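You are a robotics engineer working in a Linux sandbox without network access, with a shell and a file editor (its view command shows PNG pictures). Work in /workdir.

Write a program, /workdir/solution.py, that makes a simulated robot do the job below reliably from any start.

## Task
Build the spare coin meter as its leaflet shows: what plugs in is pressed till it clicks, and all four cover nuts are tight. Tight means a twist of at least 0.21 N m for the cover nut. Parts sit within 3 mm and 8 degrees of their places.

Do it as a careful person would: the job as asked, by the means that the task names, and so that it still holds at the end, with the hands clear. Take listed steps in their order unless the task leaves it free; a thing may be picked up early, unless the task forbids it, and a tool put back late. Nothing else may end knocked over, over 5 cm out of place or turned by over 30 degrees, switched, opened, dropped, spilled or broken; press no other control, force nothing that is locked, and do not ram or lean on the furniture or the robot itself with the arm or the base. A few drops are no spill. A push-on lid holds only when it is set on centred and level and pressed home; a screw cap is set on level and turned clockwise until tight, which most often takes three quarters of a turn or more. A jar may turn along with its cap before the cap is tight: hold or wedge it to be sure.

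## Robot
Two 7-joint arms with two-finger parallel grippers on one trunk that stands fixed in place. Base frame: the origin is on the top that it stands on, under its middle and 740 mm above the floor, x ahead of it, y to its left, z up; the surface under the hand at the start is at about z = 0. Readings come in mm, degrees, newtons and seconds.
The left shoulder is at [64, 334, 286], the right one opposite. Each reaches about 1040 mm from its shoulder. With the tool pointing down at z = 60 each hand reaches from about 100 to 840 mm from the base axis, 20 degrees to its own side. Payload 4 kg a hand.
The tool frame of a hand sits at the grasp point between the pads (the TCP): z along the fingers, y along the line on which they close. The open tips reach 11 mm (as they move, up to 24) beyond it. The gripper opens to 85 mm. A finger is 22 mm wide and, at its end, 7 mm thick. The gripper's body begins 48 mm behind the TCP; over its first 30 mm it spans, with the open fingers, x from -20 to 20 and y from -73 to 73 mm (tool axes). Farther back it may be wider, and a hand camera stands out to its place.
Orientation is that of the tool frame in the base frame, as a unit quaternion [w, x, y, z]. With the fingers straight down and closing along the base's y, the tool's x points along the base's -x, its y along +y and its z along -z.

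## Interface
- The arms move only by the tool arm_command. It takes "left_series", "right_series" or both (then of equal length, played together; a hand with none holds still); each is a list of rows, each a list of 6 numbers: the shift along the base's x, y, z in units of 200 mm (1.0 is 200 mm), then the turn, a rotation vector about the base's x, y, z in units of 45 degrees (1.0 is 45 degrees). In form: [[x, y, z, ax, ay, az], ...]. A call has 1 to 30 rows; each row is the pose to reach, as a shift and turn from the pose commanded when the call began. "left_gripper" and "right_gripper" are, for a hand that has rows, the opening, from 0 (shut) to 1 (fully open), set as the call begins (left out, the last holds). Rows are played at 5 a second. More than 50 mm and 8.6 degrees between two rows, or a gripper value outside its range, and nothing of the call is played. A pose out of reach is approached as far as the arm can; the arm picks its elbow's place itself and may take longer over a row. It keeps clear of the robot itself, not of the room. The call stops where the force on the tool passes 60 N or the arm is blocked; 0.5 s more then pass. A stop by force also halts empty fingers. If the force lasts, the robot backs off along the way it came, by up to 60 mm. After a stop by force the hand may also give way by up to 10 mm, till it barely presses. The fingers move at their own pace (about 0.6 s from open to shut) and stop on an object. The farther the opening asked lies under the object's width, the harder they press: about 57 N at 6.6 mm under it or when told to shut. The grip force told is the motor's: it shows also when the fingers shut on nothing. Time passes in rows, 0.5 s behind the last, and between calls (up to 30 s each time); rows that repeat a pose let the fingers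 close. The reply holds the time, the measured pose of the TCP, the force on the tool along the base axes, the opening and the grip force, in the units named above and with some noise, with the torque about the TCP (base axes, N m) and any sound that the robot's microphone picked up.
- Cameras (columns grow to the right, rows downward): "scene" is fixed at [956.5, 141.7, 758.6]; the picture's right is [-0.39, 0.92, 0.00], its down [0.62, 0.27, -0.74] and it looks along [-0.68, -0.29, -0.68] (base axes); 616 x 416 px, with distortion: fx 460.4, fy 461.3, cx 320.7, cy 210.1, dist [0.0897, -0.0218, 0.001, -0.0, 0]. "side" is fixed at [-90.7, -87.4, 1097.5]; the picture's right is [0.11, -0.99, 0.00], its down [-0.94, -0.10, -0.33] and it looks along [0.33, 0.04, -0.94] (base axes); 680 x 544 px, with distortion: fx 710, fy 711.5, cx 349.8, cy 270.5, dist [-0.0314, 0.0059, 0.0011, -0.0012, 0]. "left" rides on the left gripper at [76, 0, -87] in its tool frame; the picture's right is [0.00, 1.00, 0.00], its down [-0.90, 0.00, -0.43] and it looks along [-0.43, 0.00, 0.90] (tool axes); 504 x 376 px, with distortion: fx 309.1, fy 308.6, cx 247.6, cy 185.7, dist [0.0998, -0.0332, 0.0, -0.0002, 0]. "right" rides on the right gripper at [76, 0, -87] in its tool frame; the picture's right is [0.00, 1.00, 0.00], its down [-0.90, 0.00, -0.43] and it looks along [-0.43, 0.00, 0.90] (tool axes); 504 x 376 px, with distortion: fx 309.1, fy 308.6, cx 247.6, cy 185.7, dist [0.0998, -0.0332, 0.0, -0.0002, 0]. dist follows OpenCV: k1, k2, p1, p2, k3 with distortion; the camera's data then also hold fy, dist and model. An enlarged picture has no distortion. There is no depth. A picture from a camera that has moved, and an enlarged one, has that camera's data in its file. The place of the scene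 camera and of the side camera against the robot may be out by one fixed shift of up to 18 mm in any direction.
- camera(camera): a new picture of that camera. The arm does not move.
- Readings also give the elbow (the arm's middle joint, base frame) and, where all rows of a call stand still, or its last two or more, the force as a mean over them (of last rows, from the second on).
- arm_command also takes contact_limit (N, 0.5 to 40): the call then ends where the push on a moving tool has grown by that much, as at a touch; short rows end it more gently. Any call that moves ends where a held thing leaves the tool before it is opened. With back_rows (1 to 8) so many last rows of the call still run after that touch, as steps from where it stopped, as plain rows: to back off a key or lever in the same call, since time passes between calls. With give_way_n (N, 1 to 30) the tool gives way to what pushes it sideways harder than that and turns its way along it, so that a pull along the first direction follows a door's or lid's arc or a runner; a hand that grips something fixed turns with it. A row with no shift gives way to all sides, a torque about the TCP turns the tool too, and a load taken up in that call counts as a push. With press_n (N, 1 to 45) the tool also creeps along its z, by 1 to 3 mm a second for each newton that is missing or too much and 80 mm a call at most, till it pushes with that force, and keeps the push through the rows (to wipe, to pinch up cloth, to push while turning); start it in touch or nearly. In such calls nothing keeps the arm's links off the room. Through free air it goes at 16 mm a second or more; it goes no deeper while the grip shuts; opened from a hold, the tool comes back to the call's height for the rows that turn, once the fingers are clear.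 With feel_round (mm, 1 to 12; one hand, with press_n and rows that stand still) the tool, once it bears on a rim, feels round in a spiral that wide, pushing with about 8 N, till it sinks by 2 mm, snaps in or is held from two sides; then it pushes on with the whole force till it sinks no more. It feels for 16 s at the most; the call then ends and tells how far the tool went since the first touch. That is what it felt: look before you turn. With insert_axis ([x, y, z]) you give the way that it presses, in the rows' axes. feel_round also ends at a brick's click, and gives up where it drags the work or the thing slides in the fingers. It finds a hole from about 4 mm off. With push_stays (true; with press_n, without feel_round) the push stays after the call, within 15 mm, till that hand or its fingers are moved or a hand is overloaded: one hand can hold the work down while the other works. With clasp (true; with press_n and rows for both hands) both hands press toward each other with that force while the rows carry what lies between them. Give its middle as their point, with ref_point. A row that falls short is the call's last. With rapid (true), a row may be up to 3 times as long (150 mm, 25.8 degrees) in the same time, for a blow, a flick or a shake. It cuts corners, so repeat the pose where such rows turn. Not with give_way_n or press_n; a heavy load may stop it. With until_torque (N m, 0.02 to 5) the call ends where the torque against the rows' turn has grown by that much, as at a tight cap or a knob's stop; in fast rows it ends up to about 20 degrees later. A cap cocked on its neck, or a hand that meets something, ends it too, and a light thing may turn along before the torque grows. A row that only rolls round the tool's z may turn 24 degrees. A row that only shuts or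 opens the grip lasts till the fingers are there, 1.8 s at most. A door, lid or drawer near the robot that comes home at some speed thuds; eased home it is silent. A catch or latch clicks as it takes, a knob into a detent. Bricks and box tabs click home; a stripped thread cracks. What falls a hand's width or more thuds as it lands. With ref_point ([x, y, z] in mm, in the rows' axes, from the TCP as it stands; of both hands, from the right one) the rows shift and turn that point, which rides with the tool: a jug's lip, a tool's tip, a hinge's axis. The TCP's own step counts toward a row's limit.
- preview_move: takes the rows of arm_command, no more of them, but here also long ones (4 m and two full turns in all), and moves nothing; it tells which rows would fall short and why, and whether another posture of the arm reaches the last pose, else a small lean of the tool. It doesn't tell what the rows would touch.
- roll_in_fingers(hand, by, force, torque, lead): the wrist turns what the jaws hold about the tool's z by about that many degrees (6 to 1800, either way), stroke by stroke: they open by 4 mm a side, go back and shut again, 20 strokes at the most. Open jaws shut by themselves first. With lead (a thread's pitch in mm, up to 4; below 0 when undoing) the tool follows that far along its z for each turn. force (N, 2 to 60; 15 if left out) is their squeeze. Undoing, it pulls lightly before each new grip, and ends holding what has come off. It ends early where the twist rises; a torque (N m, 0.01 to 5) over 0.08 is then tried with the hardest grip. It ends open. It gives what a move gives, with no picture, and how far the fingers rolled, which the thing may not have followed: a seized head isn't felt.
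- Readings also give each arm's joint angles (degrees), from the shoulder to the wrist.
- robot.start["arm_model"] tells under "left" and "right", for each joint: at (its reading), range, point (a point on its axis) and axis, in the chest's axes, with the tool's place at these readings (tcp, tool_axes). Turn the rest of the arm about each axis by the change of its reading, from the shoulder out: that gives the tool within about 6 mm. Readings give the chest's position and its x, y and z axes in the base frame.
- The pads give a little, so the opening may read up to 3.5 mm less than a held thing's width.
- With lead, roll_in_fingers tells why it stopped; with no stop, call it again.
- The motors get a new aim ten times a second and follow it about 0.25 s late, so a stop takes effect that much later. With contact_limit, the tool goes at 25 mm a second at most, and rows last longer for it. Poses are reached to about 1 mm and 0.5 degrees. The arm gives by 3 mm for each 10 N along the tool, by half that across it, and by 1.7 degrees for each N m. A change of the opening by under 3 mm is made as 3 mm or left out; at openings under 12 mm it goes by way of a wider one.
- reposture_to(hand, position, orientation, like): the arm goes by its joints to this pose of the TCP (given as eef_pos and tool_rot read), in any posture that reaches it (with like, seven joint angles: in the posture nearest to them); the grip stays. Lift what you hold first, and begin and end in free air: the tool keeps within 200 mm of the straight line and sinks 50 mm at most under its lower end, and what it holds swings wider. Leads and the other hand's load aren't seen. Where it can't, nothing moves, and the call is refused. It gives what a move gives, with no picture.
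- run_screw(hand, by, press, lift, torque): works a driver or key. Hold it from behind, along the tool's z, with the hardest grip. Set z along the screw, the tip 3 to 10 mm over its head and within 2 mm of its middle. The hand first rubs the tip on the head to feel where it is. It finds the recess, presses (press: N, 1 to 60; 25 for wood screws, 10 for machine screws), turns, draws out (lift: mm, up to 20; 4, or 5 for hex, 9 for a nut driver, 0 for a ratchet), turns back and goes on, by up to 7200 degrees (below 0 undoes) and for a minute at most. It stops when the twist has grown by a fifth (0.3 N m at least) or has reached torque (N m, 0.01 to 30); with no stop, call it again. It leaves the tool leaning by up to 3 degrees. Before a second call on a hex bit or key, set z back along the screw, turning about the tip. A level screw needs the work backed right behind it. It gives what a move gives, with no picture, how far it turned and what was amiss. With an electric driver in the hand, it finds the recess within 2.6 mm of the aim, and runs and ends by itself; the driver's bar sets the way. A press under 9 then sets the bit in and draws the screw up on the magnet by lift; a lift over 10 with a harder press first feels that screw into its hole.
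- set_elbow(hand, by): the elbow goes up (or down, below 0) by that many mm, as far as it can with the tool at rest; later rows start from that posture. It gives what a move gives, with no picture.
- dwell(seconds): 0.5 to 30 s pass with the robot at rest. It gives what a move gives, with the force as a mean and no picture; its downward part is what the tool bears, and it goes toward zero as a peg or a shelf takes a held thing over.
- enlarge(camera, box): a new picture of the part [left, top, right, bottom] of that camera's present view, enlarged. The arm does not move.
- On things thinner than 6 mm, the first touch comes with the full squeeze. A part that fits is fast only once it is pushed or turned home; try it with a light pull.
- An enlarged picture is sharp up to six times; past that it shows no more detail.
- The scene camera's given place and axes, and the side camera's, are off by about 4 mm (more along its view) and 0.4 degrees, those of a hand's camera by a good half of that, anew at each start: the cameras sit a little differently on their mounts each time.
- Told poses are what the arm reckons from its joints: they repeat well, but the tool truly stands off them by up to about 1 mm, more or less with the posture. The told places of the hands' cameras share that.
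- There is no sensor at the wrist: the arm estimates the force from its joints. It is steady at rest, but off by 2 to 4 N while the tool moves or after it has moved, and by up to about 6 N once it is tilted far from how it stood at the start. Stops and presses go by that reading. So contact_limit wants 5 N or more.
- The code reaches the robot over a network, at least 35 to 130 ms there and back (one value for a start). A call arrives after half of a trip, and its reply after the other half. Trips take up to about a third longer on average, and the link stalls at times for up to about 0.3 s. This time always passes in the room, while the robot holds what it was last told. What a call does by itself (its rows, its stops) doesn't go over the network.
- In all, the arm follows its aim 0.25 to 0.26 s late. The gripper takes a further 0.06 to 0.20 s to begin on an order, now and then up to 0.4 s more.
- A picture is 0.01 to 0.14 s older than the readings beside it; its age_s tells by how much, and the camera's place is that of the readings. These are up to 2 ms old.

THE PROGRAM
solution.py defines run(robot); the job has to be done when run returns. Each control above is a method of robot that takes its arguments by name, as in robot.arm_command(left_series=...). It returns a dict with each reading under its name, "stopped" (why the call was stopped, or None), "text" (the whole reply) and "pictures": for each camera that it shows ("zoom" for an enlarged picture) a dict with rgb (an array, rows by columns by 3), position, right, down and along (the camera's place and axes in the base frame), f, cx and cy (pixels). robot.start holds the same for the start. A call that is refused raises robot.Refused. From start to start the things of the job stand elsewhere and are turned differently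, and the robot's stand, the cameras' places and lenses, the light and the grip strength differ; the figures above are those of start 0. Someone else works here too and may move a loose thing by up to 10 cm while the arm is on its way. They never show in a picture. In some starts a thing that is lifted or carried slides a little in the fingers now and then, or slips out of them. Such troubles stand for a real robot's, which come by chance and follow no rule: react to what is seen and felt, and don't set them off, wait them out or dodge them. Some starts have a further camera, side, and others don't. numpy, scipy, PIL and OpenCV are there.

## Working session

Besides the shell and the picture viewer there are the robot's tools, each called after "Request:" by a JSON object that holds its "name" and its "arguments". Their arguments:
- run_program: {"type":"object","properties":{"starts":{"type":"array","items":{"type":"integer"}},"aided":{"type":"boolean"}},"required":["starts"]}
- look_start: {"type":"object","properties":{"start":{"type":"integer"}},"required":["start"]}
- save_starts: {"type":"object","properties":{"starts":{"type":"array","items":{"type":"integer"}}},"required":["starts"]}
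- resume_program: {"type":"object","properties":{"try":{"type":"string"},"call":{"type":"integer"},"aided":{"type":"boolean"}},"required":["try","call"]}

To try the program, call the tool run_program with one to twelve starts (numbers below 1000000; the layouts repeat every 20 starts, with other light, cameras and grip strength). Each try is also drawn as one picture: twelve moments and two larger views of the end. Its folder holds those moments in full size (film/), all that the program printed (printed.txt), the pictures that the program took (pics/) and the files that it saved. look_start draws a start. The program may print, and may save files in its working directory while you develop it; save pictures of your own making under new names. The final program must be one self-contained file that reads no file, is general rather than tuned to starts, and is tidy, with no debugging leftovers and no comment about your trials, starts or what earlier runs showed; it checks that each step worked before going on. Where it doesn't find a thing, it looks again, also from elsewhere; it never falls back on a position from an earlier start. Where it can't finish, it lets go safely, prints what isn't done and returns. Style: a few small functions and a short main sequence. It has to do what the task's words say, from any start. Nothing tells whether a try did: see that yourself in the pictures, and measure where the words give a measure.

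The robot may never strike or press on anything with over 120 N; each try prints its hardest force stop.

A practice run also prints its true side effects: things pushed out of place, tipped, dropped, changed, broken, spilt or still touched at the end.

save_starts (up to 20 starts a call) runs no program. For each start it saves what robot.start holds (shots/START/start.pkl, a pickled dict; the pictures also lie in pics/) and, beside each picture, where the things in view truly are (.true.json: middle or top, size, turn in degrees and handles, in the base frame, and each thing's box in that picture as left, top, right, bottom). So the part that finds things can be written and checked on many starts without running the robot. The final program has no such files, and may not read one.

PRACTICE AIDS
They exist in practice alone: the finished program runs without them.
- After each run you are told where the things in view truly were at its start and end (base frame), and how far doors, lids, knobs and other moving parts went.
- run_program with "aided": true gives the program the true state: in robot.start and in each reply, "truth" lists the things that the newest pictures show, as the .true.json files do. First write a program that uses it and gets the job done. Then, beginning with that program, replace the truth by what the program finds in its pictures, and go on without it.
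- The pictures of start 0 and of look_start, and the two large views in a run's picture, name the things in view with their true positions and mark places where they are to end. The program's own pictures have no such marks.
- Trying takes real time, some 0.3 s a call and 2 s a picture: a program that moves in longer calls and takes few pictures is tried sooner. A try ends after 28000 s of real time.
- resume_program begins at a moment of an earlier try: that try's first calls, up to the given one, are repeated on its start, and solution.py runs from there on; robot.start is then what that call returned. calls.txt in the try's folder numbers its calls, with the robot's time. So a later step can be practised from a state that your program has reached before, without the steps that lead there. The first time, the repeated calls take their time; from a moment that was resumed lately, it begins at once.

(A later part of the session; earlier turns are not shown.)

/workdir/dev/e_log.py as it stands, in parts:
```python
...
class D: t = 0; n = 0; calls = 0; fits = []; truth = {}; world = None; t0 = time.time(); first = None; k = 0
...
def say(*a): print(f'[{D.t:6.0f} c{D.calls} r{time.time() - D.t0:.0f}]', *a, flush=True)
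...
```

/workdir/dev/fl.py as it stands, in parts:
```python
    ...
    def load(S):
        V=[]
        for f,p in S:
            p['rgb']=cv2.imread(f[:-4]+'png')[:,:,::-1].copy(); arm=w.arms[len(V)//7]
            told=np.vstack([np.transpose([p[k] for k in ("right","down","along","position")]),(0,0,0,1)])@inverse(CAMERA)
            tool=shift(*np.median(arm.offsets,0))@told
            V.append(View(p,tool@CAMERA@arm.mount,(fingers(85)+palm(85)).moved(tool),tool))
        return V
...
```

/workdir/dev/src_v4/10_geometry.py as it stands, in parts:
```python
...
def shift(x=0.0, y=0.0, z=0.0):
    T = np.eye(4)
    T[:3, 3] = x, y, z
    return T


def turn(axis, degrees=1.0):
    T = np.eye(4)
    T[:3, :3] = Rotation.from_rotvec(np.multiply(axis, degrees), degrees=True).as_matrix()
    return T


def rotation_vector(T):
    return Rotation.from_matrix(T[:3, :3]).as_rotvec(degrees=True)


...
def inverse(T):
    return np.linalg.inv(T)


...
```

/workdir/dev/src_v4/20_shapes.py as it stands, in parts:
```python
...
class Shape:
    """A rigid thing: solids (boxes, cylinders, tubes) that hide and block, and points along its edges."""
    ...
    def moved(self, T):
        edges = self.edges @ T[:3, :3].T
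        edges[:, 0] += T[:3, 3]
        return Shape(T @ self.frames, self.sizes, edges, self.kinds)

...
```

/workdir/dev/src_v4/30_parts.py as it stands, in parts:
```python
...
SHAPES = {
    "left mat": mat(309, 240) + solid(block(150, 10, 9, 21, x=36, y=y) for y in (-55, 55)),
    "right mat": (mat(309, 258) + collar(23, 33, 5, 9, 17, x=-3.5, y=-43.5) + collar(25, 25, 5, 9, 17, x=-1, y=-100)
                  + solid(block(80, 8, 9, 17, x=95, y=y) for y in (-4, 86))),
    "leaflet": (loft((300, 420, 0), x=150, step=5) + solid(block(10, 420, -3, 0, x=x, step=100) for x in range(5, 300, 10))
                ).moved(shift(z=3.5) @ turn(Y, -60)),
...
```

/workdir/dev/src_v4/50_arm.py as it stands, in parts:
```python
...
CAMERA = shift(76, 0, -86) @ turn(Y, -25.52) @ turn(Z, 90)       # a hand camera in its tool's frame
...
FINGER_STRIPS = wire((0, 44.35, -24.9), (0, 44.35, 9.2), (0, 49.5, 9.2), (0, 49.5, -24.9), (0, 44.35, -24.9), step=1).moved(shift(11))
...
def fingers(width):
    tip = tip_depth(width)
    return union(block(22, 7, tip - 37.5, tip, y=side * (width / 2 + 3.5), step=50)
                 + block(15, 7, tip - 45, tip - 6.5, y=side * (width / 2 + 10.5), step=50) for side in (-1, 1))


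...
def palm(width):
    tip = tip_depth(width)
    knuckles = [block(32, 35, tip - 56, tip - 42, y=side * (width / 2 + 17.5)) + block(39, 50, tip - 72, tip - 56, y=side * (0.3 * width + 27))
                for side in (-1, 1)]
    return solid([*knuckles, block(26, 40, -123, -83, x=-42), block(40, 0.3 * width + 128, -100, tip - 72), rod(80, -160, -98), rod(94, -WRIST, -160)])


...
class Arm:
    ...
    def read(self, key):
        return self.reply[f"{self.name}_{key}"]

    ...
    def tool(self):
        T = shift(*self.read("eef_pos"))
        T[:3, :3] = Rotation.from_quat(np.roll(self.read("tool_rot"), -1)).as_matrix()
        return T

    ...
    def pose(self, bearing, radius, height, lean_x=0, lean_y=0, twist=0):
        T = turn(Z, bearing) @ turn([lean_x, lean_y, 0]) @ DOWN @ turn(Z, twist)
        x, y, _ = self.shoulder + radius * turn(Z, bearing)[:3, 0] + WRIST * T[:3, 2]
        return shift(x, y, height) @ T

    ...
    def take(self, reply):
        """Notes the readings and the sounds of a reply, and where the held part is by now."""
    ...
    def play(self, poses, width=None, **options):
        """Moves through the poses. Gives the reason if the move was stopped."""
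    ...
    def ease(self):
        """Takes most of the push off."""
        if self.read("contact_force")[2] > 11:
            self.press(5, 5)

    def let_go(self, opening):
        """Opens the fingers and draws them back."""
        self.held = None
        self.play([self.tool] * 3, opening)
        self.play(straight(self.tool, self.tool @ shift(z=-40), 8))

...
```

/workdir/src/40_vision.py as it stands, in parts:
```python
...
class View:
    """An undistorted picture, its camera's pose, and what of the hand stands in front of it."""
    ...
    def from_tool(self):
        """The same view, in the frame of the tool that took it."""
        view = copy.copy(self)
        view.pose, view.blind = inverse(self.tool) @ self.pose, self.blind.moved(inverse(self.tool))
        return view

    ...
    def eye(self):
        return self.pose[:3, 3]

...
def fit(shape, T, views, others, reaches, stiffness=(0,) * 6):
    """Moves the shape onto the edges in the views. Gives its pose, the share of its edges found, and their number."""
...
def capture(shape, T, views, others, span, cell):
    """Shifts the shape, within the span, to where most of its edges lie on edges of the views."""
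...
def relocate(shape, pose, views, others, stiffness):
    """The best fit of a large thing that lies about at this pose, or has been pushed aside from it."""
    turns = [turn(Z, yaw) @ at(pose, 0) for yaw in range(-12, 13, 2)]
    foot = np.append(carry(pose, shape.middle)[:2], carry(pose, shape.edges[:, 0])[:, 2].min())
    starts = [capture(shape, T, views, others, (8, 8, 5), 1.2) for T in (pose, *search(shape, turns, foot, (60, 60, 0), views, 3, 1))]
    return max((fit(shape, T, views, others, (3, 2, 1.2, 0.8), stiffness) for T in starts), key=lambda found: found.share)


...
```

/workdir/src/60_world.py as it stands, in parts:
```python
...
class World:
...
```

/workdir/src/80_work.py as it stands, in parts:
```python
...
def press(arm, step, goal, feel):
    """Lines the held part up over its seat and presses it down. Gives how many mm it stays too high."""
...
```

Request:
{"name": "run_program", "arguments": {"starts": [137,124,118,133]}}

```text
start 137: the program ran to its end; ended at 2650 s after 1408 calls; force stops 0; side effects: none; picture: runs/037_start137/film.png
truly, at the start (base frame, mm): spare meter case middle [302.0, -54.0, 34.0], turned -99.0 degrees; circuit board middle [461.0, -278.0, 43.0], turned -90.0 degrees; coin chute middle [514.0, -390.0, 28.0], turned 54.0 degrees; token box middle [362.0, -258.0, 29.0], turned -90.0 degrees; meter cover middle [403.0, 210.0, 32.0], turned -90.0 degrees; relay middle [243.0, -204.0, 21.0], turned 72.0 degrees; timer module middle [435.0, -398.0, 20.0], turned 131.0 degrees; display module middle [229.0, -436.0, 20.0], turned 100.0 degrees; meter fuse middle [365.0, -420.0, 23.0], turned -90.0 degrees; coin sensor middle [480.0, -154.0, 8.0], turned -60.0 degrees; cover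 nut middle [68.0, 251.0, 7.0], turned 174.0 degrees; cover nut middle [125.0, 179.0, 7.0], turned -22.0 degrees; cover nut middle [221.0, 170.0, 16.0], turned 90.0 degrees; cover nut middle [265.0, 178.0, 16.0], turned 80.0 degrees; start button cap middle [170.0, -272.0, 8.0], turned -98.0 degrees; coin mouthpiece middle [291.0, -446.0, 18.0], turned 88.0 degrees
truly, at the end (base frame, mm): spare meter case middle [302.0, -54.0, 34.0], turned -100.0 degrees; circuit board middle [353.0, -61.0, 40.0], turned -100.0 degrees; coin chute middle [283.0, 0.0, 25.0], turned 80.0 degrees; token box middle [225.0, -41.0, 26.0], turned -99.0 degrees; meter cover middle [303.0, -53.0, 61.0], turned -99.0 degrees; relay middle [345.0, -12.0, 33.0], turned 82.0 degrees; timer module middle [330.0, -106.0, 33.0], turned -99.0 degrees; display module middle [385.0, -67.0, 33.0], turned 80.0 degrees; meter fuse middle [389.0, -19.0, 32.0], turned -38.0 degrees; coin sensor middle [271.0, -71.0, 21.0], turned -100.0 degrees; cover nut middle [384.0, -155.0, 61.0], turned 51.0 degrees; cover nut middle [192.0, -123.0, 61.0], turned -76.0 degrees; cover nut middle [412.0, 16.0, 61.0], turned 43.0 degrees; cover nut middle [221.0, 48.0, 61.0], turned 42.0 degrees; start button cap middle [375.0, -116.0, 64.0], turned -127.0 degrees; coin mouthpiece middle [284.0, 2.0, 58.0], turned -100.0 degrees
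timer: the timer does not lie as it should
timer: the timer is not where it was
cap: the left arm cannot get there
cap: the left arm cannot get there

start 124: the program ran to its end; ended at 2516 s after 1319 calls; force stops 0; side effects: none; picture: runs/037_start124/film.png
truly, at the start (base frame, mm): spare meter case middle [324.0, -66.0, 34.0], turned 87.0 degrees; circuit board middle [461.0, -278.0, 43.0], turned -90.0 degrees; coin chute middle [435.0, -415.0, 28.0], turned 93.0 degrees; token box middle [362.0, -258.0, 29.0], turned -90.0 degrees; meter cover middle [403.0, 210.0, 32.0], turned -90.0 degrees; relay middle [297.0, -225.0, 24.0], turned -90.0 degrees; timer module middle [297.0, -295.0, 24.0], turned -90.0 degrees; display module middle [285.0, -352.0, 20.0], turned 83.0 degrees; meter fuse middle [479.0, -159.0, 9.0], turned 38.0 degrees; coin sensor middle [485.0, -383.0, 17.0], turned 38.0 degrees; cover nut middle [197.0, 303.0, 9.0], turned 140.0 degrees; cover nut middle [114.0, 187.0, 7.0], turned -126.0 degrees; cover nut middle [212.0, 168.0, 16.0], turned -27.0 degrees; cover nut middle [390.0, 75.0, 7.0], turned 23.0 degrees; start button cap middle [169.0, -234.0, 8.0], turned -58.0 degrees; coin mouthpiece middle [231.0, -321.0, 18.0], turned -54.0 degrees
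truly, at the end (base frame, mm): spare meter case middle [321.0, -69.0, 34.0], turned 86.0 degrees; circuit board middle [269.0, -64.0, 40.0], turned 86.0 degrees; coin chute middle [345.0, -121.0, 25.0], turned -93.0 degrees; token box middle [399.0, -74.0, 26.0], turned -95.0 degrees; meter cover middle [321.0, -70.0, 61.0], turned 85.0 degrees; relay middle [281.0, -113.0, 33.0], turned -94.0 degrees; timer module middle [288.0, -18.0, 33.0], turned -94.0 degrees; display module middle [237.0, -62.0, 33.0], turned 86.0 degrees; meter fuse middle [237.0, -110.0, 32.0], turned -30.0 degrees; coin sensor middle [351.0, -49.0, 21.0], turned -94.0 degrees; cover nut middle [231.0, 25.0, 61.0], turned 162.0 degrees; cover nut middle [425.0, 10.0, 61.0], turned -110.0 degrees; cover nut middle [218.0, -148.0, 61.0], turned -88.0 degrees; cover nut middle [411.0, -163.0, 61.0], turned 43.0 degrees; start button cap middle [243.0, -12.0, 64.0], turned -27.0 degrees; coin mouthpiece middle [345.0, -121.0, 58.0], turned -93.0 degrees
fuse: the fuse slipped out of the fingers
mouthpiece: the mouthpiece did not go home

start 118: the program ran to its end; ended at 2578 s after 1443 calls; force stops 0; side effects: none; picture: runs/037_start118/film.png
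truly, at the start (base frame, mm): spare meter case middle [313.0, 62.0, 34.0], turned -87.0 degrees; circuit board middle [461.0, -178.0, 43.0], turned -90.0 degrees; coin chute middle [412.0, -323.0, 28.0], turned 133.0 degrees; token box middle [299.0, -180.0, 29.0], turned -79.0 degrees; meter cover middle [403.0, 310.0, 32.0], turned -90.0 degrees; relay middle [193.0, -103.0, 16.0], turned -180.0 degrees; timer module middle [508.0, -297.0, 20.0], turned -85.0 degrees; display module middle [192.0, -303.0, 16.0], turned 13.0 degrees; meter fuse middle [482.0, -74.0, 9.0], turned -55.0 degrees; coin sensor middle [317.0, -75.0, 11.0], turned -147.0 degrees; cover nut middle [263.0, 355.0, 16.0], turned -16.0 degrees; cover nut middle [195.0, 390.0, 7.0], turned 26.0 degrees; cover nut middle [257.0, 277.0, 16.0], turned -143.0 degrees; cover nut middle [220.0, 219.0, 16.0], turned -148.0 degrees; start button cap middle [186.0, -253.0, 8.0], turned -151.0 degrees; coin mouthpiece middle [270.0, -316.0, 18.0], turned 140.0 degrees
truly, at the end (base frame, mm): spare meter case middle [312.0, 62.0, 34.0], turned -88.0 degrees; circuit board middle [364.0, 65.0, 40.0], turned -88.0 degrees; coin chute middle [282.0, 110.0, 25.0], turned -88.0 degrees; token box middle [235.0, 58.0, 26.0], turned -87.0 degrees; meter cover middle [312.0, 62.0, 61.0], turned -88.0 degrees; relay middle [346.0, 112.0, 33.0], turned 93.0 degrees; timer module middle [350.0, 16.0, 33.0], turned -88.0 degrees; display module middle [396.0, 66.0, 33.0], turned 91.0 degrees; meter fuse middle [390.0, 114.0, 32.0], turned -82.0 degrees; coin sensor middle [285.0, 39.0, 21.0], turned -87.0 degrees; cover nut middle [219.0, -29.0, 61.0], turned 18.0 degrees; cover nut middle [413.0, -21.0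, 61.0], turned -26.0 degrees; cover nut middle [406.0, 153.0, 61.0], turned 178.0 degrees; cover nut middle [212.0, 144.0, 61.0], turned -156.0 degrees; start button cap middle [396.0, 16.0, 64.0], turned 174.0 degrees; coin mouthpiece middle [282.0, 111.0, 58.0], turned 92.0 degrees
relay: the relay slipped out of the fingers
nut: the nut slipped out of the fingers

start 133: the program ran to its end; ended at 2756 s after 1536 calls; force stops 0; side effects: none; picture: runs/037_start133/film.png
truly, at the start (base frame, mm): spare meter case middle [266.0, -3.0, 34.0], turned -92.0 degrees; circuit board middle [404.0, -202.0, 43.0], turned 96.0 degrees; coin chute middle [411.0, -362.0, 28.0], turned -90.0 degrees; token box middle [312.0, -208.0, 29.0], turned -90.0 degrees; meter cover middle [353.0, 260.0, 32.0], turned -90.0 degrees; relay middle [212.0, -147.0, 21.0], turned 98.0 degrees; timer module middle [247.0, -245.0, 24.0], turned -90.0 degrees; display module middle [228.0, -398.0, 20.0], turned 146.0 degrees; meter fuse middle [372.0, -322.0, 18.0], turned 52.0 degrees; coin sensor middle [460.0, -338.0, 17.0], turned -107.0 degrees; cover nut middle [202.0, 286.0, 16.0], turned 72.0 degrees; cover nut middle [96.0, 239.0, 7.0], turned 115.0 degrees; cover nut middle [200.0, 237.0, 16.0], turned -52.0 degrees; cover nut middle [150.0, 197.0, 9.0], turned -174.0 degrees; start button cap middle [124.0, -277.0, 8.0], turned 146.0 degrees; coin mouthpiece middle [193.0, -312.0, 18.0], turned -176.0 degrees
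truly, at the end (base frame, mm): spare meter case middle [266.0, -4.0, 34.0], turned -92.0 degrees; circuit board middle [317.0, -6.0, 40.0], turned -92.0 degrees; coin chute middle [239.0, 47.0, 25.0], turned 89.0 degrees; token box middle [187.0, -1.0, 26.0], turned -92.0 degrees; meter cover middle [266.0, -4.0, 61.0], turned -92.0 degrees; relay middle [302.0, 43.0, 33.0], turned -92.0 degrees; timer module middle [300.0, -53.0, 33.0], turned -91.0 degrees; display module middle [349.0, -6.0, 33.0], turned 89.0 degrees; meter fuse middle [346.0, 42.0, 32.0], turned -54.0 degrees; coin sensor middle [237.0, -25.0, 21.0], turned 89.0 degrees; cover nut middle [166.0, -88.0, 61.0], turned 32.0 degrees; cover nut middle [360.0, -93.0, 61.0], turned -86.0 degrees; cover nut middle [171.0, 86.0, 61.0], turned -83.0 degrees; cover nut middle [365.0, 81.0, 61.0], turned -163.0 degrees; start button cap middle [346.0, -56.0, 64.0], turned 37.0 degrees; coin mouthpiece middle [239.0, 46.0, 58.0], turned 89.0 degrees
mouthpiece: the mouthpiece did not go home
mouthpiece: the mouthpiece did not go home
mouthpiece: the mouthpiece did not go home
mouthpiece: the mouthpiece did not go home
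mouthpiece: the mouthpiece did not go home
```

```bash
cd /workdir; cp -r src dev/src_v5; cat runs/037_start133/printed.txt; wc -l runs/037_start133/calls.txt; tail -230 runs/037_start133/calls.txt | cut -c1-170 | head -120
```

```text
mouthpiece: the mouthpiece did not go home
mouthpiece: the mouthpiece did not go home
mouthpiece: the mouthpiece did not go home
mouthpiece: the mouthpiece did not go home
mouthpiece: the mouthpiece did not go home
1536 runs/037_start133/calls.txt
1307 2449.2 s preview_move
1308 2454.6 s arm_command
1309 2455.3 s arm_command
1310 2455.4 s preview_move
1311 2457.0 s arm_command
1312 2457.8 s arm_command
1313 2457.9 s enlarge
1314 2458.0 s preview_move
1315 2460.0 s arm_command
1316 2460.8 s arm_command
1317 2460.9 s enlarge
1318 2461.0 s preview_move
1319 2463.0 s arm_command
1320 2463.8 s arm_command
1321 2463.9 s enlarge
1322 2464.0 s preview_move
1323 2465.8 s arm_command
1324 2466.6 s arm_command
1325 2466.7 s enlarge
1326 2466.8 s preview_move
1327 2468.6 s arm_command
1328 2469.3 s arm_command
1329 2469.4 s enlarge
1330 2469.5 s preview_move
1331 2471.3 s arm_command
1332 2472.1 s arm_command
1333 2472.2 s enlarge
1334 2472.3 s preview_move
1335 2474.5 s arm_command
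1336 2475.3 s arm_command
1337 2475.4 s enlarge
1338 2475.5 s preview_move
1339 2480.3 s arm_command
1340 2481.1 s arm_command
1341 2481.2 s preview_move
1342 2482.8 s arm_command
1343 2483.6 s arm_command
1344 2483.7 s enlarge
1345 2483.8 s preview_move
1346 2485.9 s arm_command
1347 2486.7 s arm_command
1348 2486.8 s enlarge
1349 2486.9 s preview_move
1350 2488.7 s arm_command
1351 2489.5 s arm_command
1352 2489.6 s enlarge
1353 2489.7 s preview_move
1354 2491.4 s arm_command
1355 2492.2 s arm_command
1356 2492.3 s enlarge
1357 2492.4 s preview_move
1358 2494.2 s arm_command
1359 2495.0 s arm_command
1360 2495.1 s enlarge
1361 2495.2 s preview_move
1362 2497.0 s arm_command
1363 2497.8 s arm_command
1364 2497.9 s enlarge
1365 2498.0 s preview_move
1366 2500.2 s arm_command
1367 2501.0 s arm_command
1368 2501.1 s enlarge
1369 2516.2 s preview_move
1370 2521.1 s arm_command
1371 2521.9 s arm_command
1372 2522.0 s preview_move
1373 2526.2 s arm_command
1374 2527.0 s arm_command
1375 2527.1 s enlarge
1376 2527.2 s preview_move
1377 2531.4 s arm_command
1378 2532.2 s arm_command
1379 2532.3 s enlarge
1380 2532.4 s preview_move
1381 2541.2 s arm_command
1382 2542.0 s arm_command
1383 2542.1 s enlarge
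1384 2544.0 s preview_move
1385 2550.0 s arm_command
1386 2550.8 s arm_command
1387 2550.9 s preview_move
1388 2555.1 s arm_command
1389 2555.8 s arm_command
1390 2555.9 s enlarge
1391 2556.0 s preview_move
1392 2559.0 s arm_command
1393 2559.8 s arm_command
1394 2559.9 s enlarge
1395 2560.0 s preview_move
1396 2561.8 s arm_command
1397 2562.6 s arm_command
1398 2562.7 s enlarge
1399 2566.4 s preview_move
1400 2568.4 s arm_command
1401 2569.2 s arm_command
1402 2569.3 s enlarge
1403 2569.4 s preview_move
1404 2572.4 s arm_command
1405 2573.3 s arm_command
1406 2573.4 s enlarge
1407 2573.5 s preview_move
1408 2578.9 s arm_command
1409 2579.7 s arm_command
1410 2579.8 s enlarge
1411 2586.5 s preview_move
1412 2588.9 s arm_command
1413 2589.7 s arm_command
1414 2589.8 s enlarge
1415 2592.4 s arm_command
1416 2593.6 s arm_command
1417 2595.0 s arm_command
1418 2595.1 s preview_move
1419 2596.3 s arm_command
1420 2597.1 s arm_command
1421 2597.2 s enlarge
1422 2597.4 s preview_move
1423 2598.8 s arm_command
1424 2600.4 s arm_command
1425 2601.4 s arm_command
1426 2601.5 s enlarge
```

View /workdir/runs/037_start133/film.png

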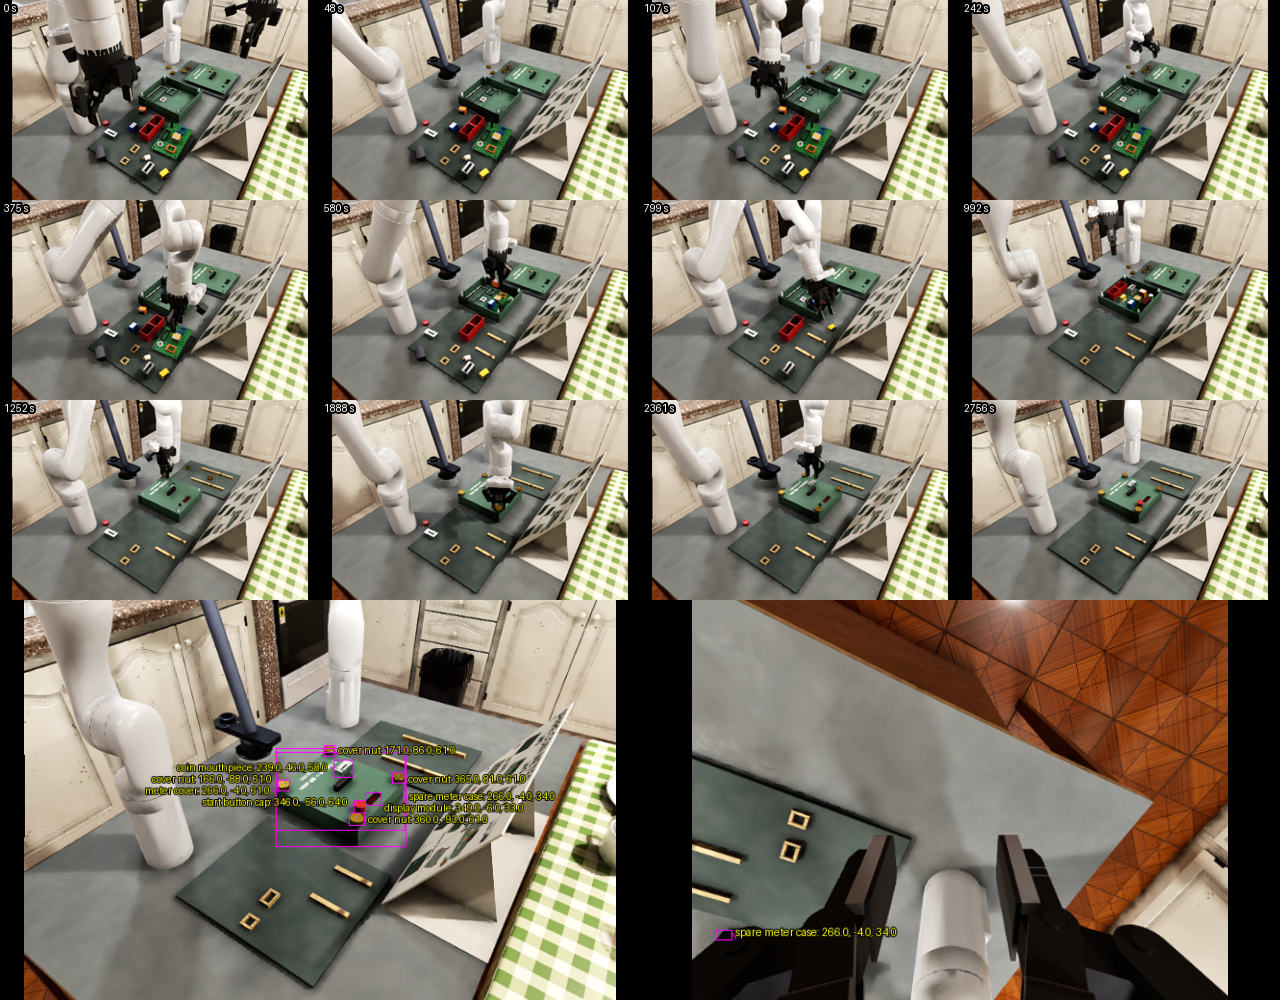

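```bash
cd /workdir && python3 - <<'EOF'
L=[l.split() for l in open('runs/037_start133/calls.txt')]
import json,glob
for l in L:
    n=int(l[0])
    if n>1000 and l[3] in('roll_in_fingers',): print(l)
for f in sorted(glob.glob('runs/037_start133/pics/*_zoom.json'),key=lambda f:int(f.split('/')[-1].split('_')[0])):
    p=json.load(open(f)); k=int(f.split('/')[-1].split('_')[0])
    if k>980: print(k,[round(v) for v in p['position']],round(p['f']),p.get('time_s'),end=' | ')
EOF
cat dev/grid.py
```

```text
['1005', '1951.3', 's', 'roll_in_fingers']
['1006', '2022.5', 's', 'roll_in_fingers']
['1007', '2084.3', 's', 'roll_in_fingers']
985 [189, -13, 190] 576 None | 986 [189, -13, 190] 768 None | 992 [188, -14, 171] 767 None | 1006 [362, 132, 324] 394 None | 1010 [337, -154, 323] 396 None | 1014 [100, 11, 323] 392 None | 1019 [249, 194, 81] 789 None | 1035 [405, 154, 218] 807 None | 1039 [405, 356, 218] 798 None | 1043 [273, 255, 238] 814 None | 1048 [382, 178, 161] 764 None | 1055 [371, -106, 257] 695 None | 1060 [398, -160, 193] 576 None | 1061 [398, -160, 192] 768 None | 1068 [398, -160, 174] 770 None | 1078 [307, -277, 221] 803 None | 1082 [110, -230, 220] 806 None | 1087 [348, -349, 192] 818 None | 1092 [270, -305, 169] 658 None | 1099 [239, 32, 255] 623 None | 1104 [238, -27, 181] 483 None | 1105 [238, -27, 181] 631 None | 1113 [238, -27, 166] 631 None | 1130 [358, 51, 260] 807 None | 1134 [123, 43, 261] 823 None | 1138 [245, -111, 232] 807 None | 1142 [136, -106, 325] 397 None | 1146 [422, -66, 324] 395 None | 1150 [330, 150, 324] 394 None | 1154 [236, -16, 216] 658 None | 1161 [240, 32, 254] 623 None | 1166 [237, -28, 182] 493 None | 1167 [237, -28, 182] 636 None | 1174 [239, -28, 166] 634 None | 1191 [353, 14, 261] 823 None | 1195 [208, -67, 261] 813 None | 1199 [272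, 159, 261] 808 None | 1204 [391, 108, 323] 394 None | 1208 [302, -166, 324] 394 None | 1212 [109, 48, 324] 394 None | 1216 [236, -14, 217] 658 None | 1223 [240, 32, 256] 625 None | 1228 [238, -28, 185] 497 None | 1229 [239, -28, 184] 638 None | 1236 [237, -29, 166] 638 None | 1253 [352, 12, 261] 829 None | 1257 [206, -64, 260] 808 None | 1261 [277, 158, 261] 813 None | 1265 [350, 139, 324] 394 None | 1269 [266, -171, 324] 395 None | 1273 [101, -4, 325] 395 None | 1277 [235, -14, 218] 658 None | 1284 [242, 32, 255] 625 None | 1289 [238, -29, 183] 493 None | 1290 [238, -29, 183] 638 None | 1297 [237, -28, 166] 638 None | 1316 [358, 47, 261] 811 None | 1320 [123, 46, 260] 823 None | 1324 [241, -110, 233] 818 None | 1328 [100, -12, 324] 394 None | 1332 [415, -79, 325] 395 None | 1336 [342, 144, 325] 395 None | 1340 [231, -20, 217] 669 None | 1347 [240, 32, 257] 630 None | 1352 [238, -28, 184] 497 None | 1353 [238, -28, 184] 644 None | 1360 [241, -28, 167] 643 None | 1381 [167, -555, 430] 318 None | 1385 [314, -448, 430] 318 None | 1389 [478, -366, 430] 318 None | 1393 [450, -148, 430] 318 None | 1397 [318, -23, 430] 318 None | 1401 [266, -186, 429] 318 None | 1405 [83, -80, 430] 318 None | 1412 [167, 557, 430] 318 None | 1417 [315, 449, 430] 318 None | 1421 [479, 367, 430] 318 None | 1425 [450, 150, 430] 318 None | 1429 [318, 24, 430] 318 None | 1433 [265, 187, 431] 318 None | 1437 [83, 81, 430] 318 None | 1444 [227, -215, 220] 807 None | 1448 [221, -440, 227] 970 None | 1452 [28, -108, 228] 978 None | 1459 [259, 163, 260] 805 None | 1463 [218, -68, 261] 823 None | 1467 [394, 21, 232] 812 None | 1471 [310, -163, 325] 394 None | 1475 [385, 115, 324] 394 None | 1479 [106, 41, 324] 394 None | 1483 [234, -17, 218] 669 None | 1490 [241, 32, 259] 632 None | 1495 [238, -29, 185] 495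 None | 1496 [238, -29, 185] 647 None | 1509 [242, -298, 211] 808 None | 1514 [87, -166, 209] 798 None | 1518 [214, -354, 210] 818 None | 1523 [253, -288, 122] 831 None | 1542 [226, 49, 219] 812 None | 1546 [328, 180, 219] 810 None | 1550 [118, 95, 219] 866 None | 1557 [299, 86, 219] 834 None | 1561 [236, 279, 218] 872 None | 1565 [100, 128, 218] 812 None | 1569 [135, 99, 324] 395 None | 1573 [421, 59, 324] 395 None | 1577 [328, -159, 324] 394 None | 1582 [218, 229, 173] 822 None | 1589 [351, -40, 260] 740 None | 1594 [368, 16, 193] 605 None | 1595 [368, 16, 193] 845 None | import cv2,sys,numpy as np
run=sys.argv[1]; ims=[]
for k in sys.argv[2:]:
    im=cv2.imread(f'/workdir/runs/{run}/pics/{int(k):03d}_zoom.png'); cv2.putText(im,k,(5,20),0,0.7,(0,255,255),2); ims.append(im)
while len(ims)%3: ims.append(ims[0]*0)
cv2.imwrite('/workdir/dev/m.png',np.vstack([np.hstack(ims[i:i+3]) for i in range(0,len(ims),3)]))
```

```bash
cd /workdir && python3 dev/grid.py 037_start133 1099 1105 1113 1130 1134 1138 1167 1174 1191 1496 1360 1569
```

```text
(no output)
```

View /workdir/dev/m.png

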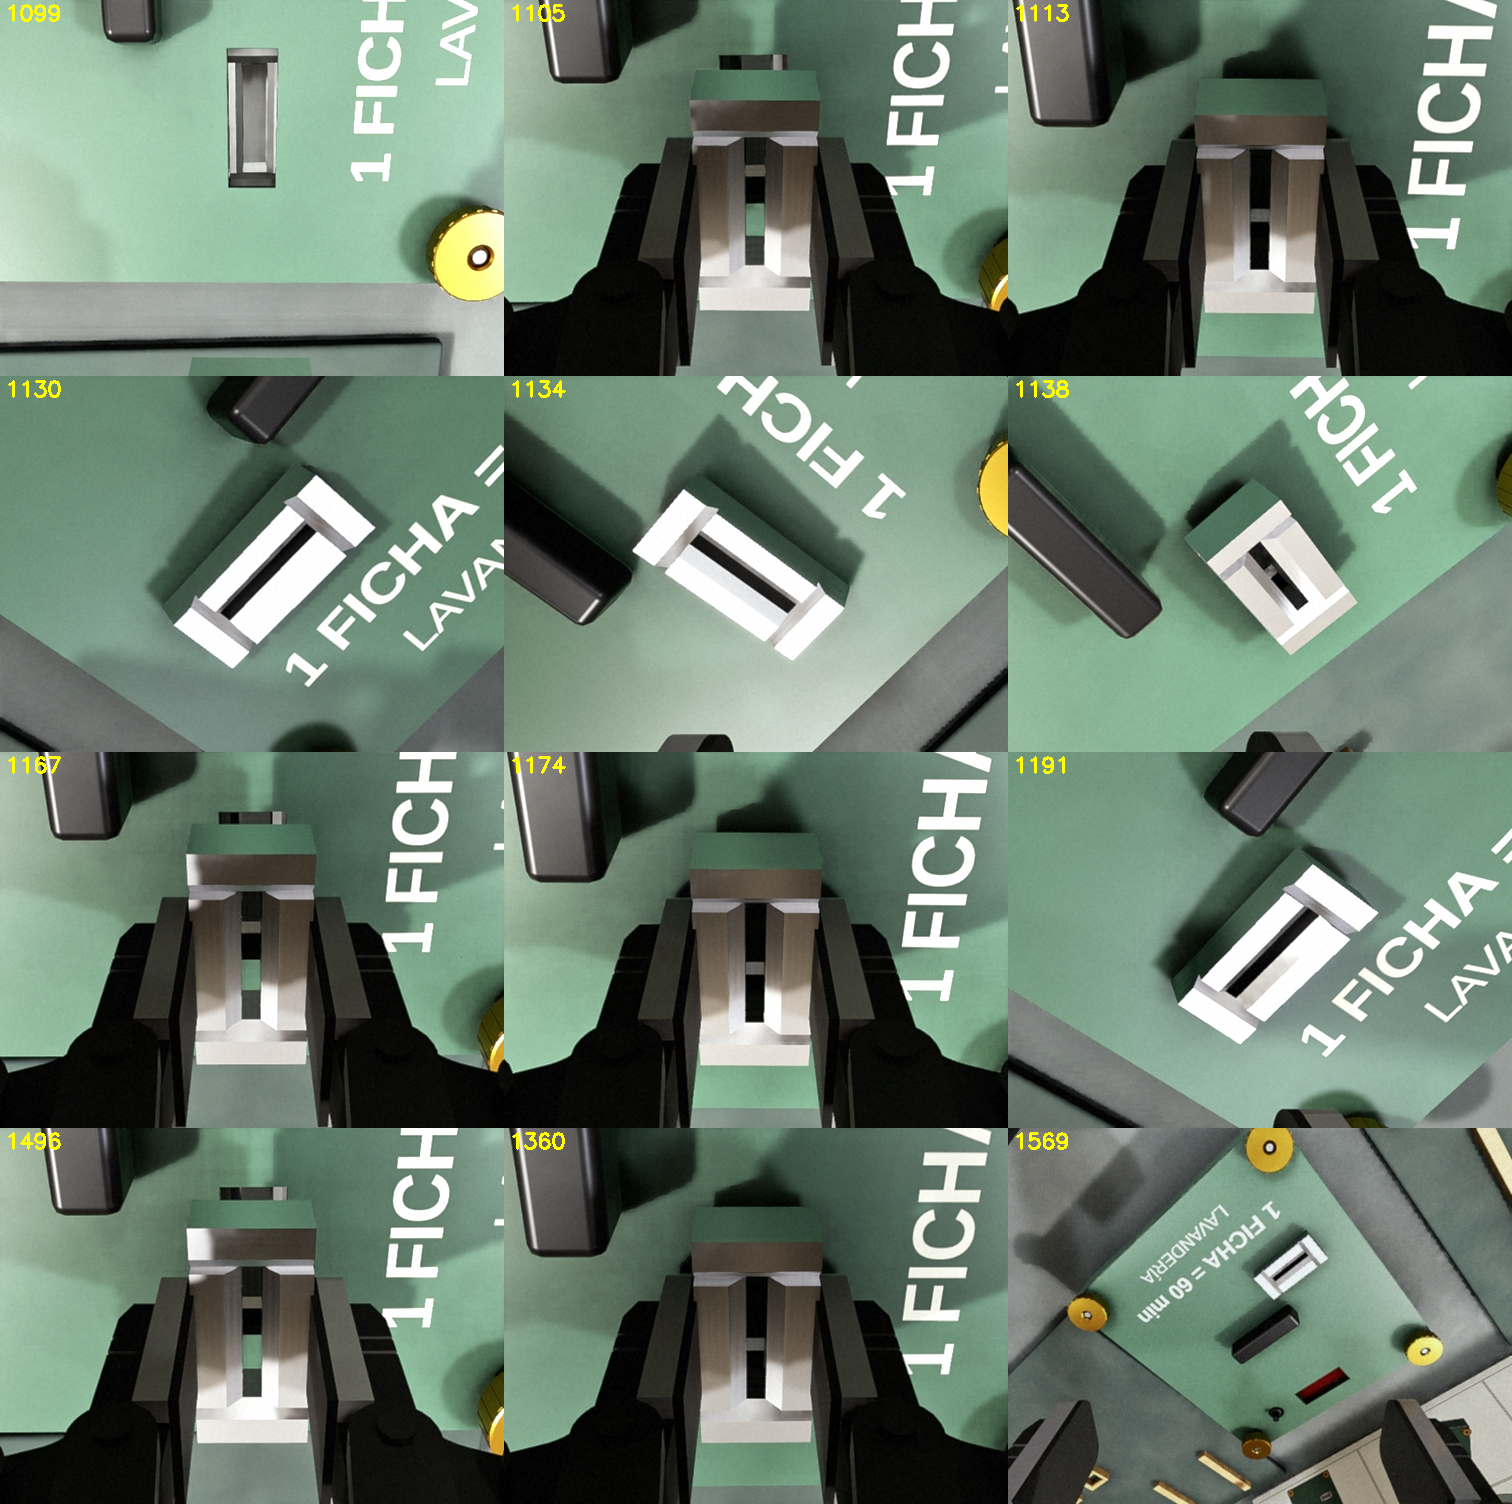

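```bash
cd /workdir && cat > dev/mp.py <<'EOF'
exec(open('/workdir/dev/dv.py').read())
import json
run='037_start133'
def vw(k,w=85,M=np.eye(4)):
    f=f'/workdir/runs/{run}/pics/{k:03d}_zoom.json'; p=json.load(open(f)); p['rgb']=cv2.imread(f[:-4]+'png')[:,:,::-1].copy()
    told=np.vstack([np.transpose([p[k] for k in ("right","down","along","position")]),(0,0,0,1)])@inverse(CAMERA)
    return View(p,told@CAMERA@M,(fingers(w)+palm(w)).moved(told),told)
ks=sorted(int(f.split('/')[-1].split('_')[0]) for f in glob.glob(f'/workdir/runs/{run}/pics/*_zoom.json'))
print(ks[:6])
V=[vw(k).from_tool() for k in ks[:2]]
for v in V: v.blind=Shape()
T=capture(FINGER_STRIPS,np.eye(4),V,Shape(),(11,8,16),.6); f=fit(FINGER_STRIPS,T,V,Shape(),(.8,.5,.3),(1e6,1e6,1e6,0,0,0)); M=inverse(f.pose@CAMERA)@CAMERA; print(M[:3,3],f.share)
cov=SHAPES['cover']; mp=SHAPES['mouthpiece']
for A,B in (((1130,1134,1138),(1142,1146,1150)),((1191,1195,1199),(1204,1208,1212)),((1253,1257,1261),(1265,1269,1273)),((1316,1320,1324),(1328,1332,1336)),((1459,1463,1467),(1471,1475,1479)),((),(1569,1573,1577))):
    VA=[vw(k,85,M) for k in A]; VB=[vw(k,85,M) for k in B]
    C=relocate(cov,shift(266,-4,50)@turn(Z,-92),VB,Shape(),np.zeros(6))
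    for VV in (VA,VB):
      if VV:
        P=C.pose@shift(-50,-28,0)
        f=fit(mp,capture(mp,P,VV,Shape(),(3,3,4),.5),VV,Shape(),(1.5,1,.6))
        R=inverse(C.pose)@f.pose; print(len(VV) and (A if VV is VA else B),round(C.share,2),round(f.share,2),R[:3,3]-(-50,-28,0),rotation_vector(R))
EOF
python3 dev/mp.py; grep -n "" runs/037_start133/calls.txt | sed -n 1030,1085p | cut -d: -f2 | tr '\n' '|'
```

```text
[10, 11, 16, 20, 25, 29]
[ 3.49 -1.01  4.06] 0.840227911421435
(1130, 1134, 1138) 0.38 0.35 [ 0.95 -1.53  1.54] [ 0.62 -2.17  0.05]
(1142, 1146, 1150) 0.38 0.36 [ 0.71 -0.07  0.02] [ 2.65 -4.52 -0.1 ]
(1191, 1195, 1199) 0.38 0.5 [ 2.29 -0.93  3.4 ] [-0.4  -5.69 -0.14]
(1204, 1208, 1212) 0.38 0.33 [ 1.62 -1.92  2.68] [-0.58 -4.99  2.06]
(1253, 1257, 1261) 0.3 0.51 [ 3.29 -0.91  4.29] [-0.39 -6.03 -0.53]
(1265, 1269, 1273) 0.3 0.35 [-3.46 -1.1   0.53] [-2.26  1.01  0.36]
(1316, 1320, 1324) 0.39 0.37 [ 0.71 -0.37 -0.06] [ 2.93 -2.44 -0.71]
(1328, 1332, 1336) 0.39 0.34 [ 1.9   1.16 -3.72] [-3.02 -3.31 -0.89]
(1459, 1463, 1467) 0.41 0.53 [1.78 0.13 3.  ] [ 0.52 -4.66 -0.42]
(1471, 1475, 1479) 0.41 0.35 [ 0.97 -0.2   2.01] [ 3.12 -4.62  0.77]
(1569, 1573, 1577) 0.41 0.36 [ 1.86 -0.67 -1.95] [-1.42 -1.04  0.78]
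1030 2116.6 s arm_command|1031 2116.7 s preview_move|1032 2120.3 s arm_command|1033 2121.1 s arm_command|1034 2121.2 s enlarge|1035 2121.4 s preview_move|1036 2122.8 s arm_command|1037 2124.4 s arm_command|1038 2125.2 s arm_command|1039 2125.3 s enlarge|1040 2125.7 s enlarge|1041 2126.6 s arm_command|1042 2127.4 s arm_command|1043 2128.2 s arm_command|1044 2128.9 s arm_command|1045 2131.9 s arm_command|1046 2133.5 s arm_command|1047 2133.6 s enlarge|1048 2135.5 s arm_command|1049 2137.3 s arm_command|1050 2138.5 s arm_command|1051 2139.3 s arm_command|1052 2140.1 s arm_command|1053 2140.9 s arm_command|1054 2141.7 s arm_command|1055 2143.9 s arm_command|1056 2146.9 s arm_command|1057 2147.7 s arm_command|1058 2148.4 s arm_command|1059 2150.0 s arm_command|1060 2150.8 s arm_command|1061 2150.9 s preview_move|1062 2152.9 s arm_command|1063 2153.7 s arm_command|1064 2153.8 s enlarge|1065 2153.9 s preview_move|1066 2156.9 s arm_command|1067 2157.7 s arm_command|1068 2157.8 s enlarge|1069 2157.9 s preview_move|1070 2159.8 s arm_command|1071 2160.7 s arm_command|1072 2160.7 s enlarge|1073 2165.1 s preview_move|1074 2166.7 s arm_command|1075 2167.6 s arm_command|1076 2167.7 s enlarge|1077 2167.8 s preview_move|1078 2170.9 s arm_command|1079 2171.7 s arm_command|1080 2171.8 s enlarge|1081 2171.9 s preview_move|1082 2174.9 s arm_command|1083 2175.7 s arm_command|1084 2175.8 s enlarge|1085 2184.7 s preview_move|
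```

```bash
cd /workdir && grep -a -h -A6 "PRESS mouthpiece" runs/0[23]*/printed.txt | grep -a "PRESS mouth\|PUSH_HOME" | cut -c1-200 | tail -40
```

```text
[  2338 c1543 r2770] PRESS mouthpiece feel 0 proud -3.6 [ 0.   0.8 -3.6] [-1.  -0.4  0.7] heard: snap
[  2133 c1454 r2572] PRESS mouthpiece feel 0 proud -0.9 [ 0.4  1.2 -0.9] [-0.5 -1.3  0.2] 
[  2191 c1508 r2682] PRESS mouthpiece feel 0 proud 0.6 [0.4 0.  0.6] [ 0. -0.  0.] 
[  2245 c1555 r2769] PRESS mouthpiece feel 0 proud -8.0 [ 1.4  0.6 -8. ] [ 1.3 -1.   0.5] heard: snap
[  2532 c1880 r2756] PRESS mouthpiece feel 0 proud 0.5 [-1.7  0.8  0.5] [-0.9  0.1  0.2] 
[  1728 c1377 r1854] PRESS mouthpiece feel 0 proud -0.5 [-0.9  0.6 -0.5] [0.2 0.  0.4] heard: snap
[  3367 c1944 r4904] PRESS mouthpiece feel 0 proud -0.4 [-0.6 -1.2 -0.4] [-0.8  0.3  0.1] heard: snap
[  2367 c1145 r3978] PRESS mouthpiece feel 0 proud -0.1 [ 0.   0.4 -0.1] [-0.1 -0.1  0. ] 
[  2384 c1168 r3894] PRESS mouthpiece feel 0 proud 0.8 [ 0.1 -0.4  0.8] [-0.1  0.1  0.5] 
[  2855 c1445 r4197] PRESS mouthpiece feel 0 proud 2.6 [ 0.3 -0.7  2.6] [-2.9 -1.7  0.7] 
[  2381 c1179 r3617] PRESS mouthpiece feel 0 proud 0.4 [ 0.1 -0.7  0.4] [0.2 0.2 0.1] heard: snap
[  2326 c1245 r3581] PRESS mouthpiece feel 0 proud 4.4 [1.5 0.6 4.4] [ 1.1  0.1 -0.4] 
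[  2341 c1253 r3639] PRESS mouthpiece feel 3 proud 4.4 [0.9 0.9 4.4] [ 0.6 -0.7  1.1] 
[  2398 c1299 r3740] PRESS mouthpiece feel 0 proud 0.1 [-0.2  1.   0.1] [ 0.5 -0.  -0. ] 
[  4307 c2549 r5967] PRESS mouthpiece feel 0 proud 2.0 [0.8 0.3 2. ] [ 0.1 -0.2  0.1] 
[  2243 c1110 r3470] PRESS mouthpiece feel 0 proud 0.2 [ 0.  -0.7  0.2] [-0.1  0.3  0.3] heard: snap
[  2302 c1162 r3568] PRESS mouthpiece feel 0 proud 0.9 [-0.4 -0.2  0.9] [-0.4  0.1 -0.1] 
```

```bash
cd /workdir && cat mk.sh && cat > dev/e_mp.py <<'EOF'
def show(arm, tag):
    r = arm.robot.dwell(seconds=0.5); arm.take(r)
    t = arm.robot.camera(camera=arm.name).get('truth') or []
    say(tag, np.round(arm.tool[:3, 3], 2), 'rot', np.round(rotation_vector(arm.tool @ inverse(D.T0)), 2), 'F', arm.read('contact_force'), 'M', arm.read('moment'), arm.heard,
        [(x['name'][:8], x['centre'], x['yaw'], x['tilt']) for x in t if x['name'] in ('coin mouthpiece', 'meter cover')])
def _run(robot):
    np.set_printoptions(precision=2)
    w = World(robot); arm = w.arms[0]; D.T0 = arm.tool; show(arm, 'start'); print(arm.tool)
    arm.press(45); show(arm, 'pressed')
    for k in range(6):
        if 'snap' not in arm.heard and arm.read('contact_force')[2] < 54:
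            arm.play([shift(z=-2) @ arm.tool]); show(arm, 'more')
    arm.ease(); show(arm, 'eased')
    arm.let_go(32); show(arm, 'let go')
EOF
./mk.sh dev/e_log.py dev/e_mp.py
```

```text
#!/bin/bash
cd /workdir
cat src/*.py "$@" > solution.py
```

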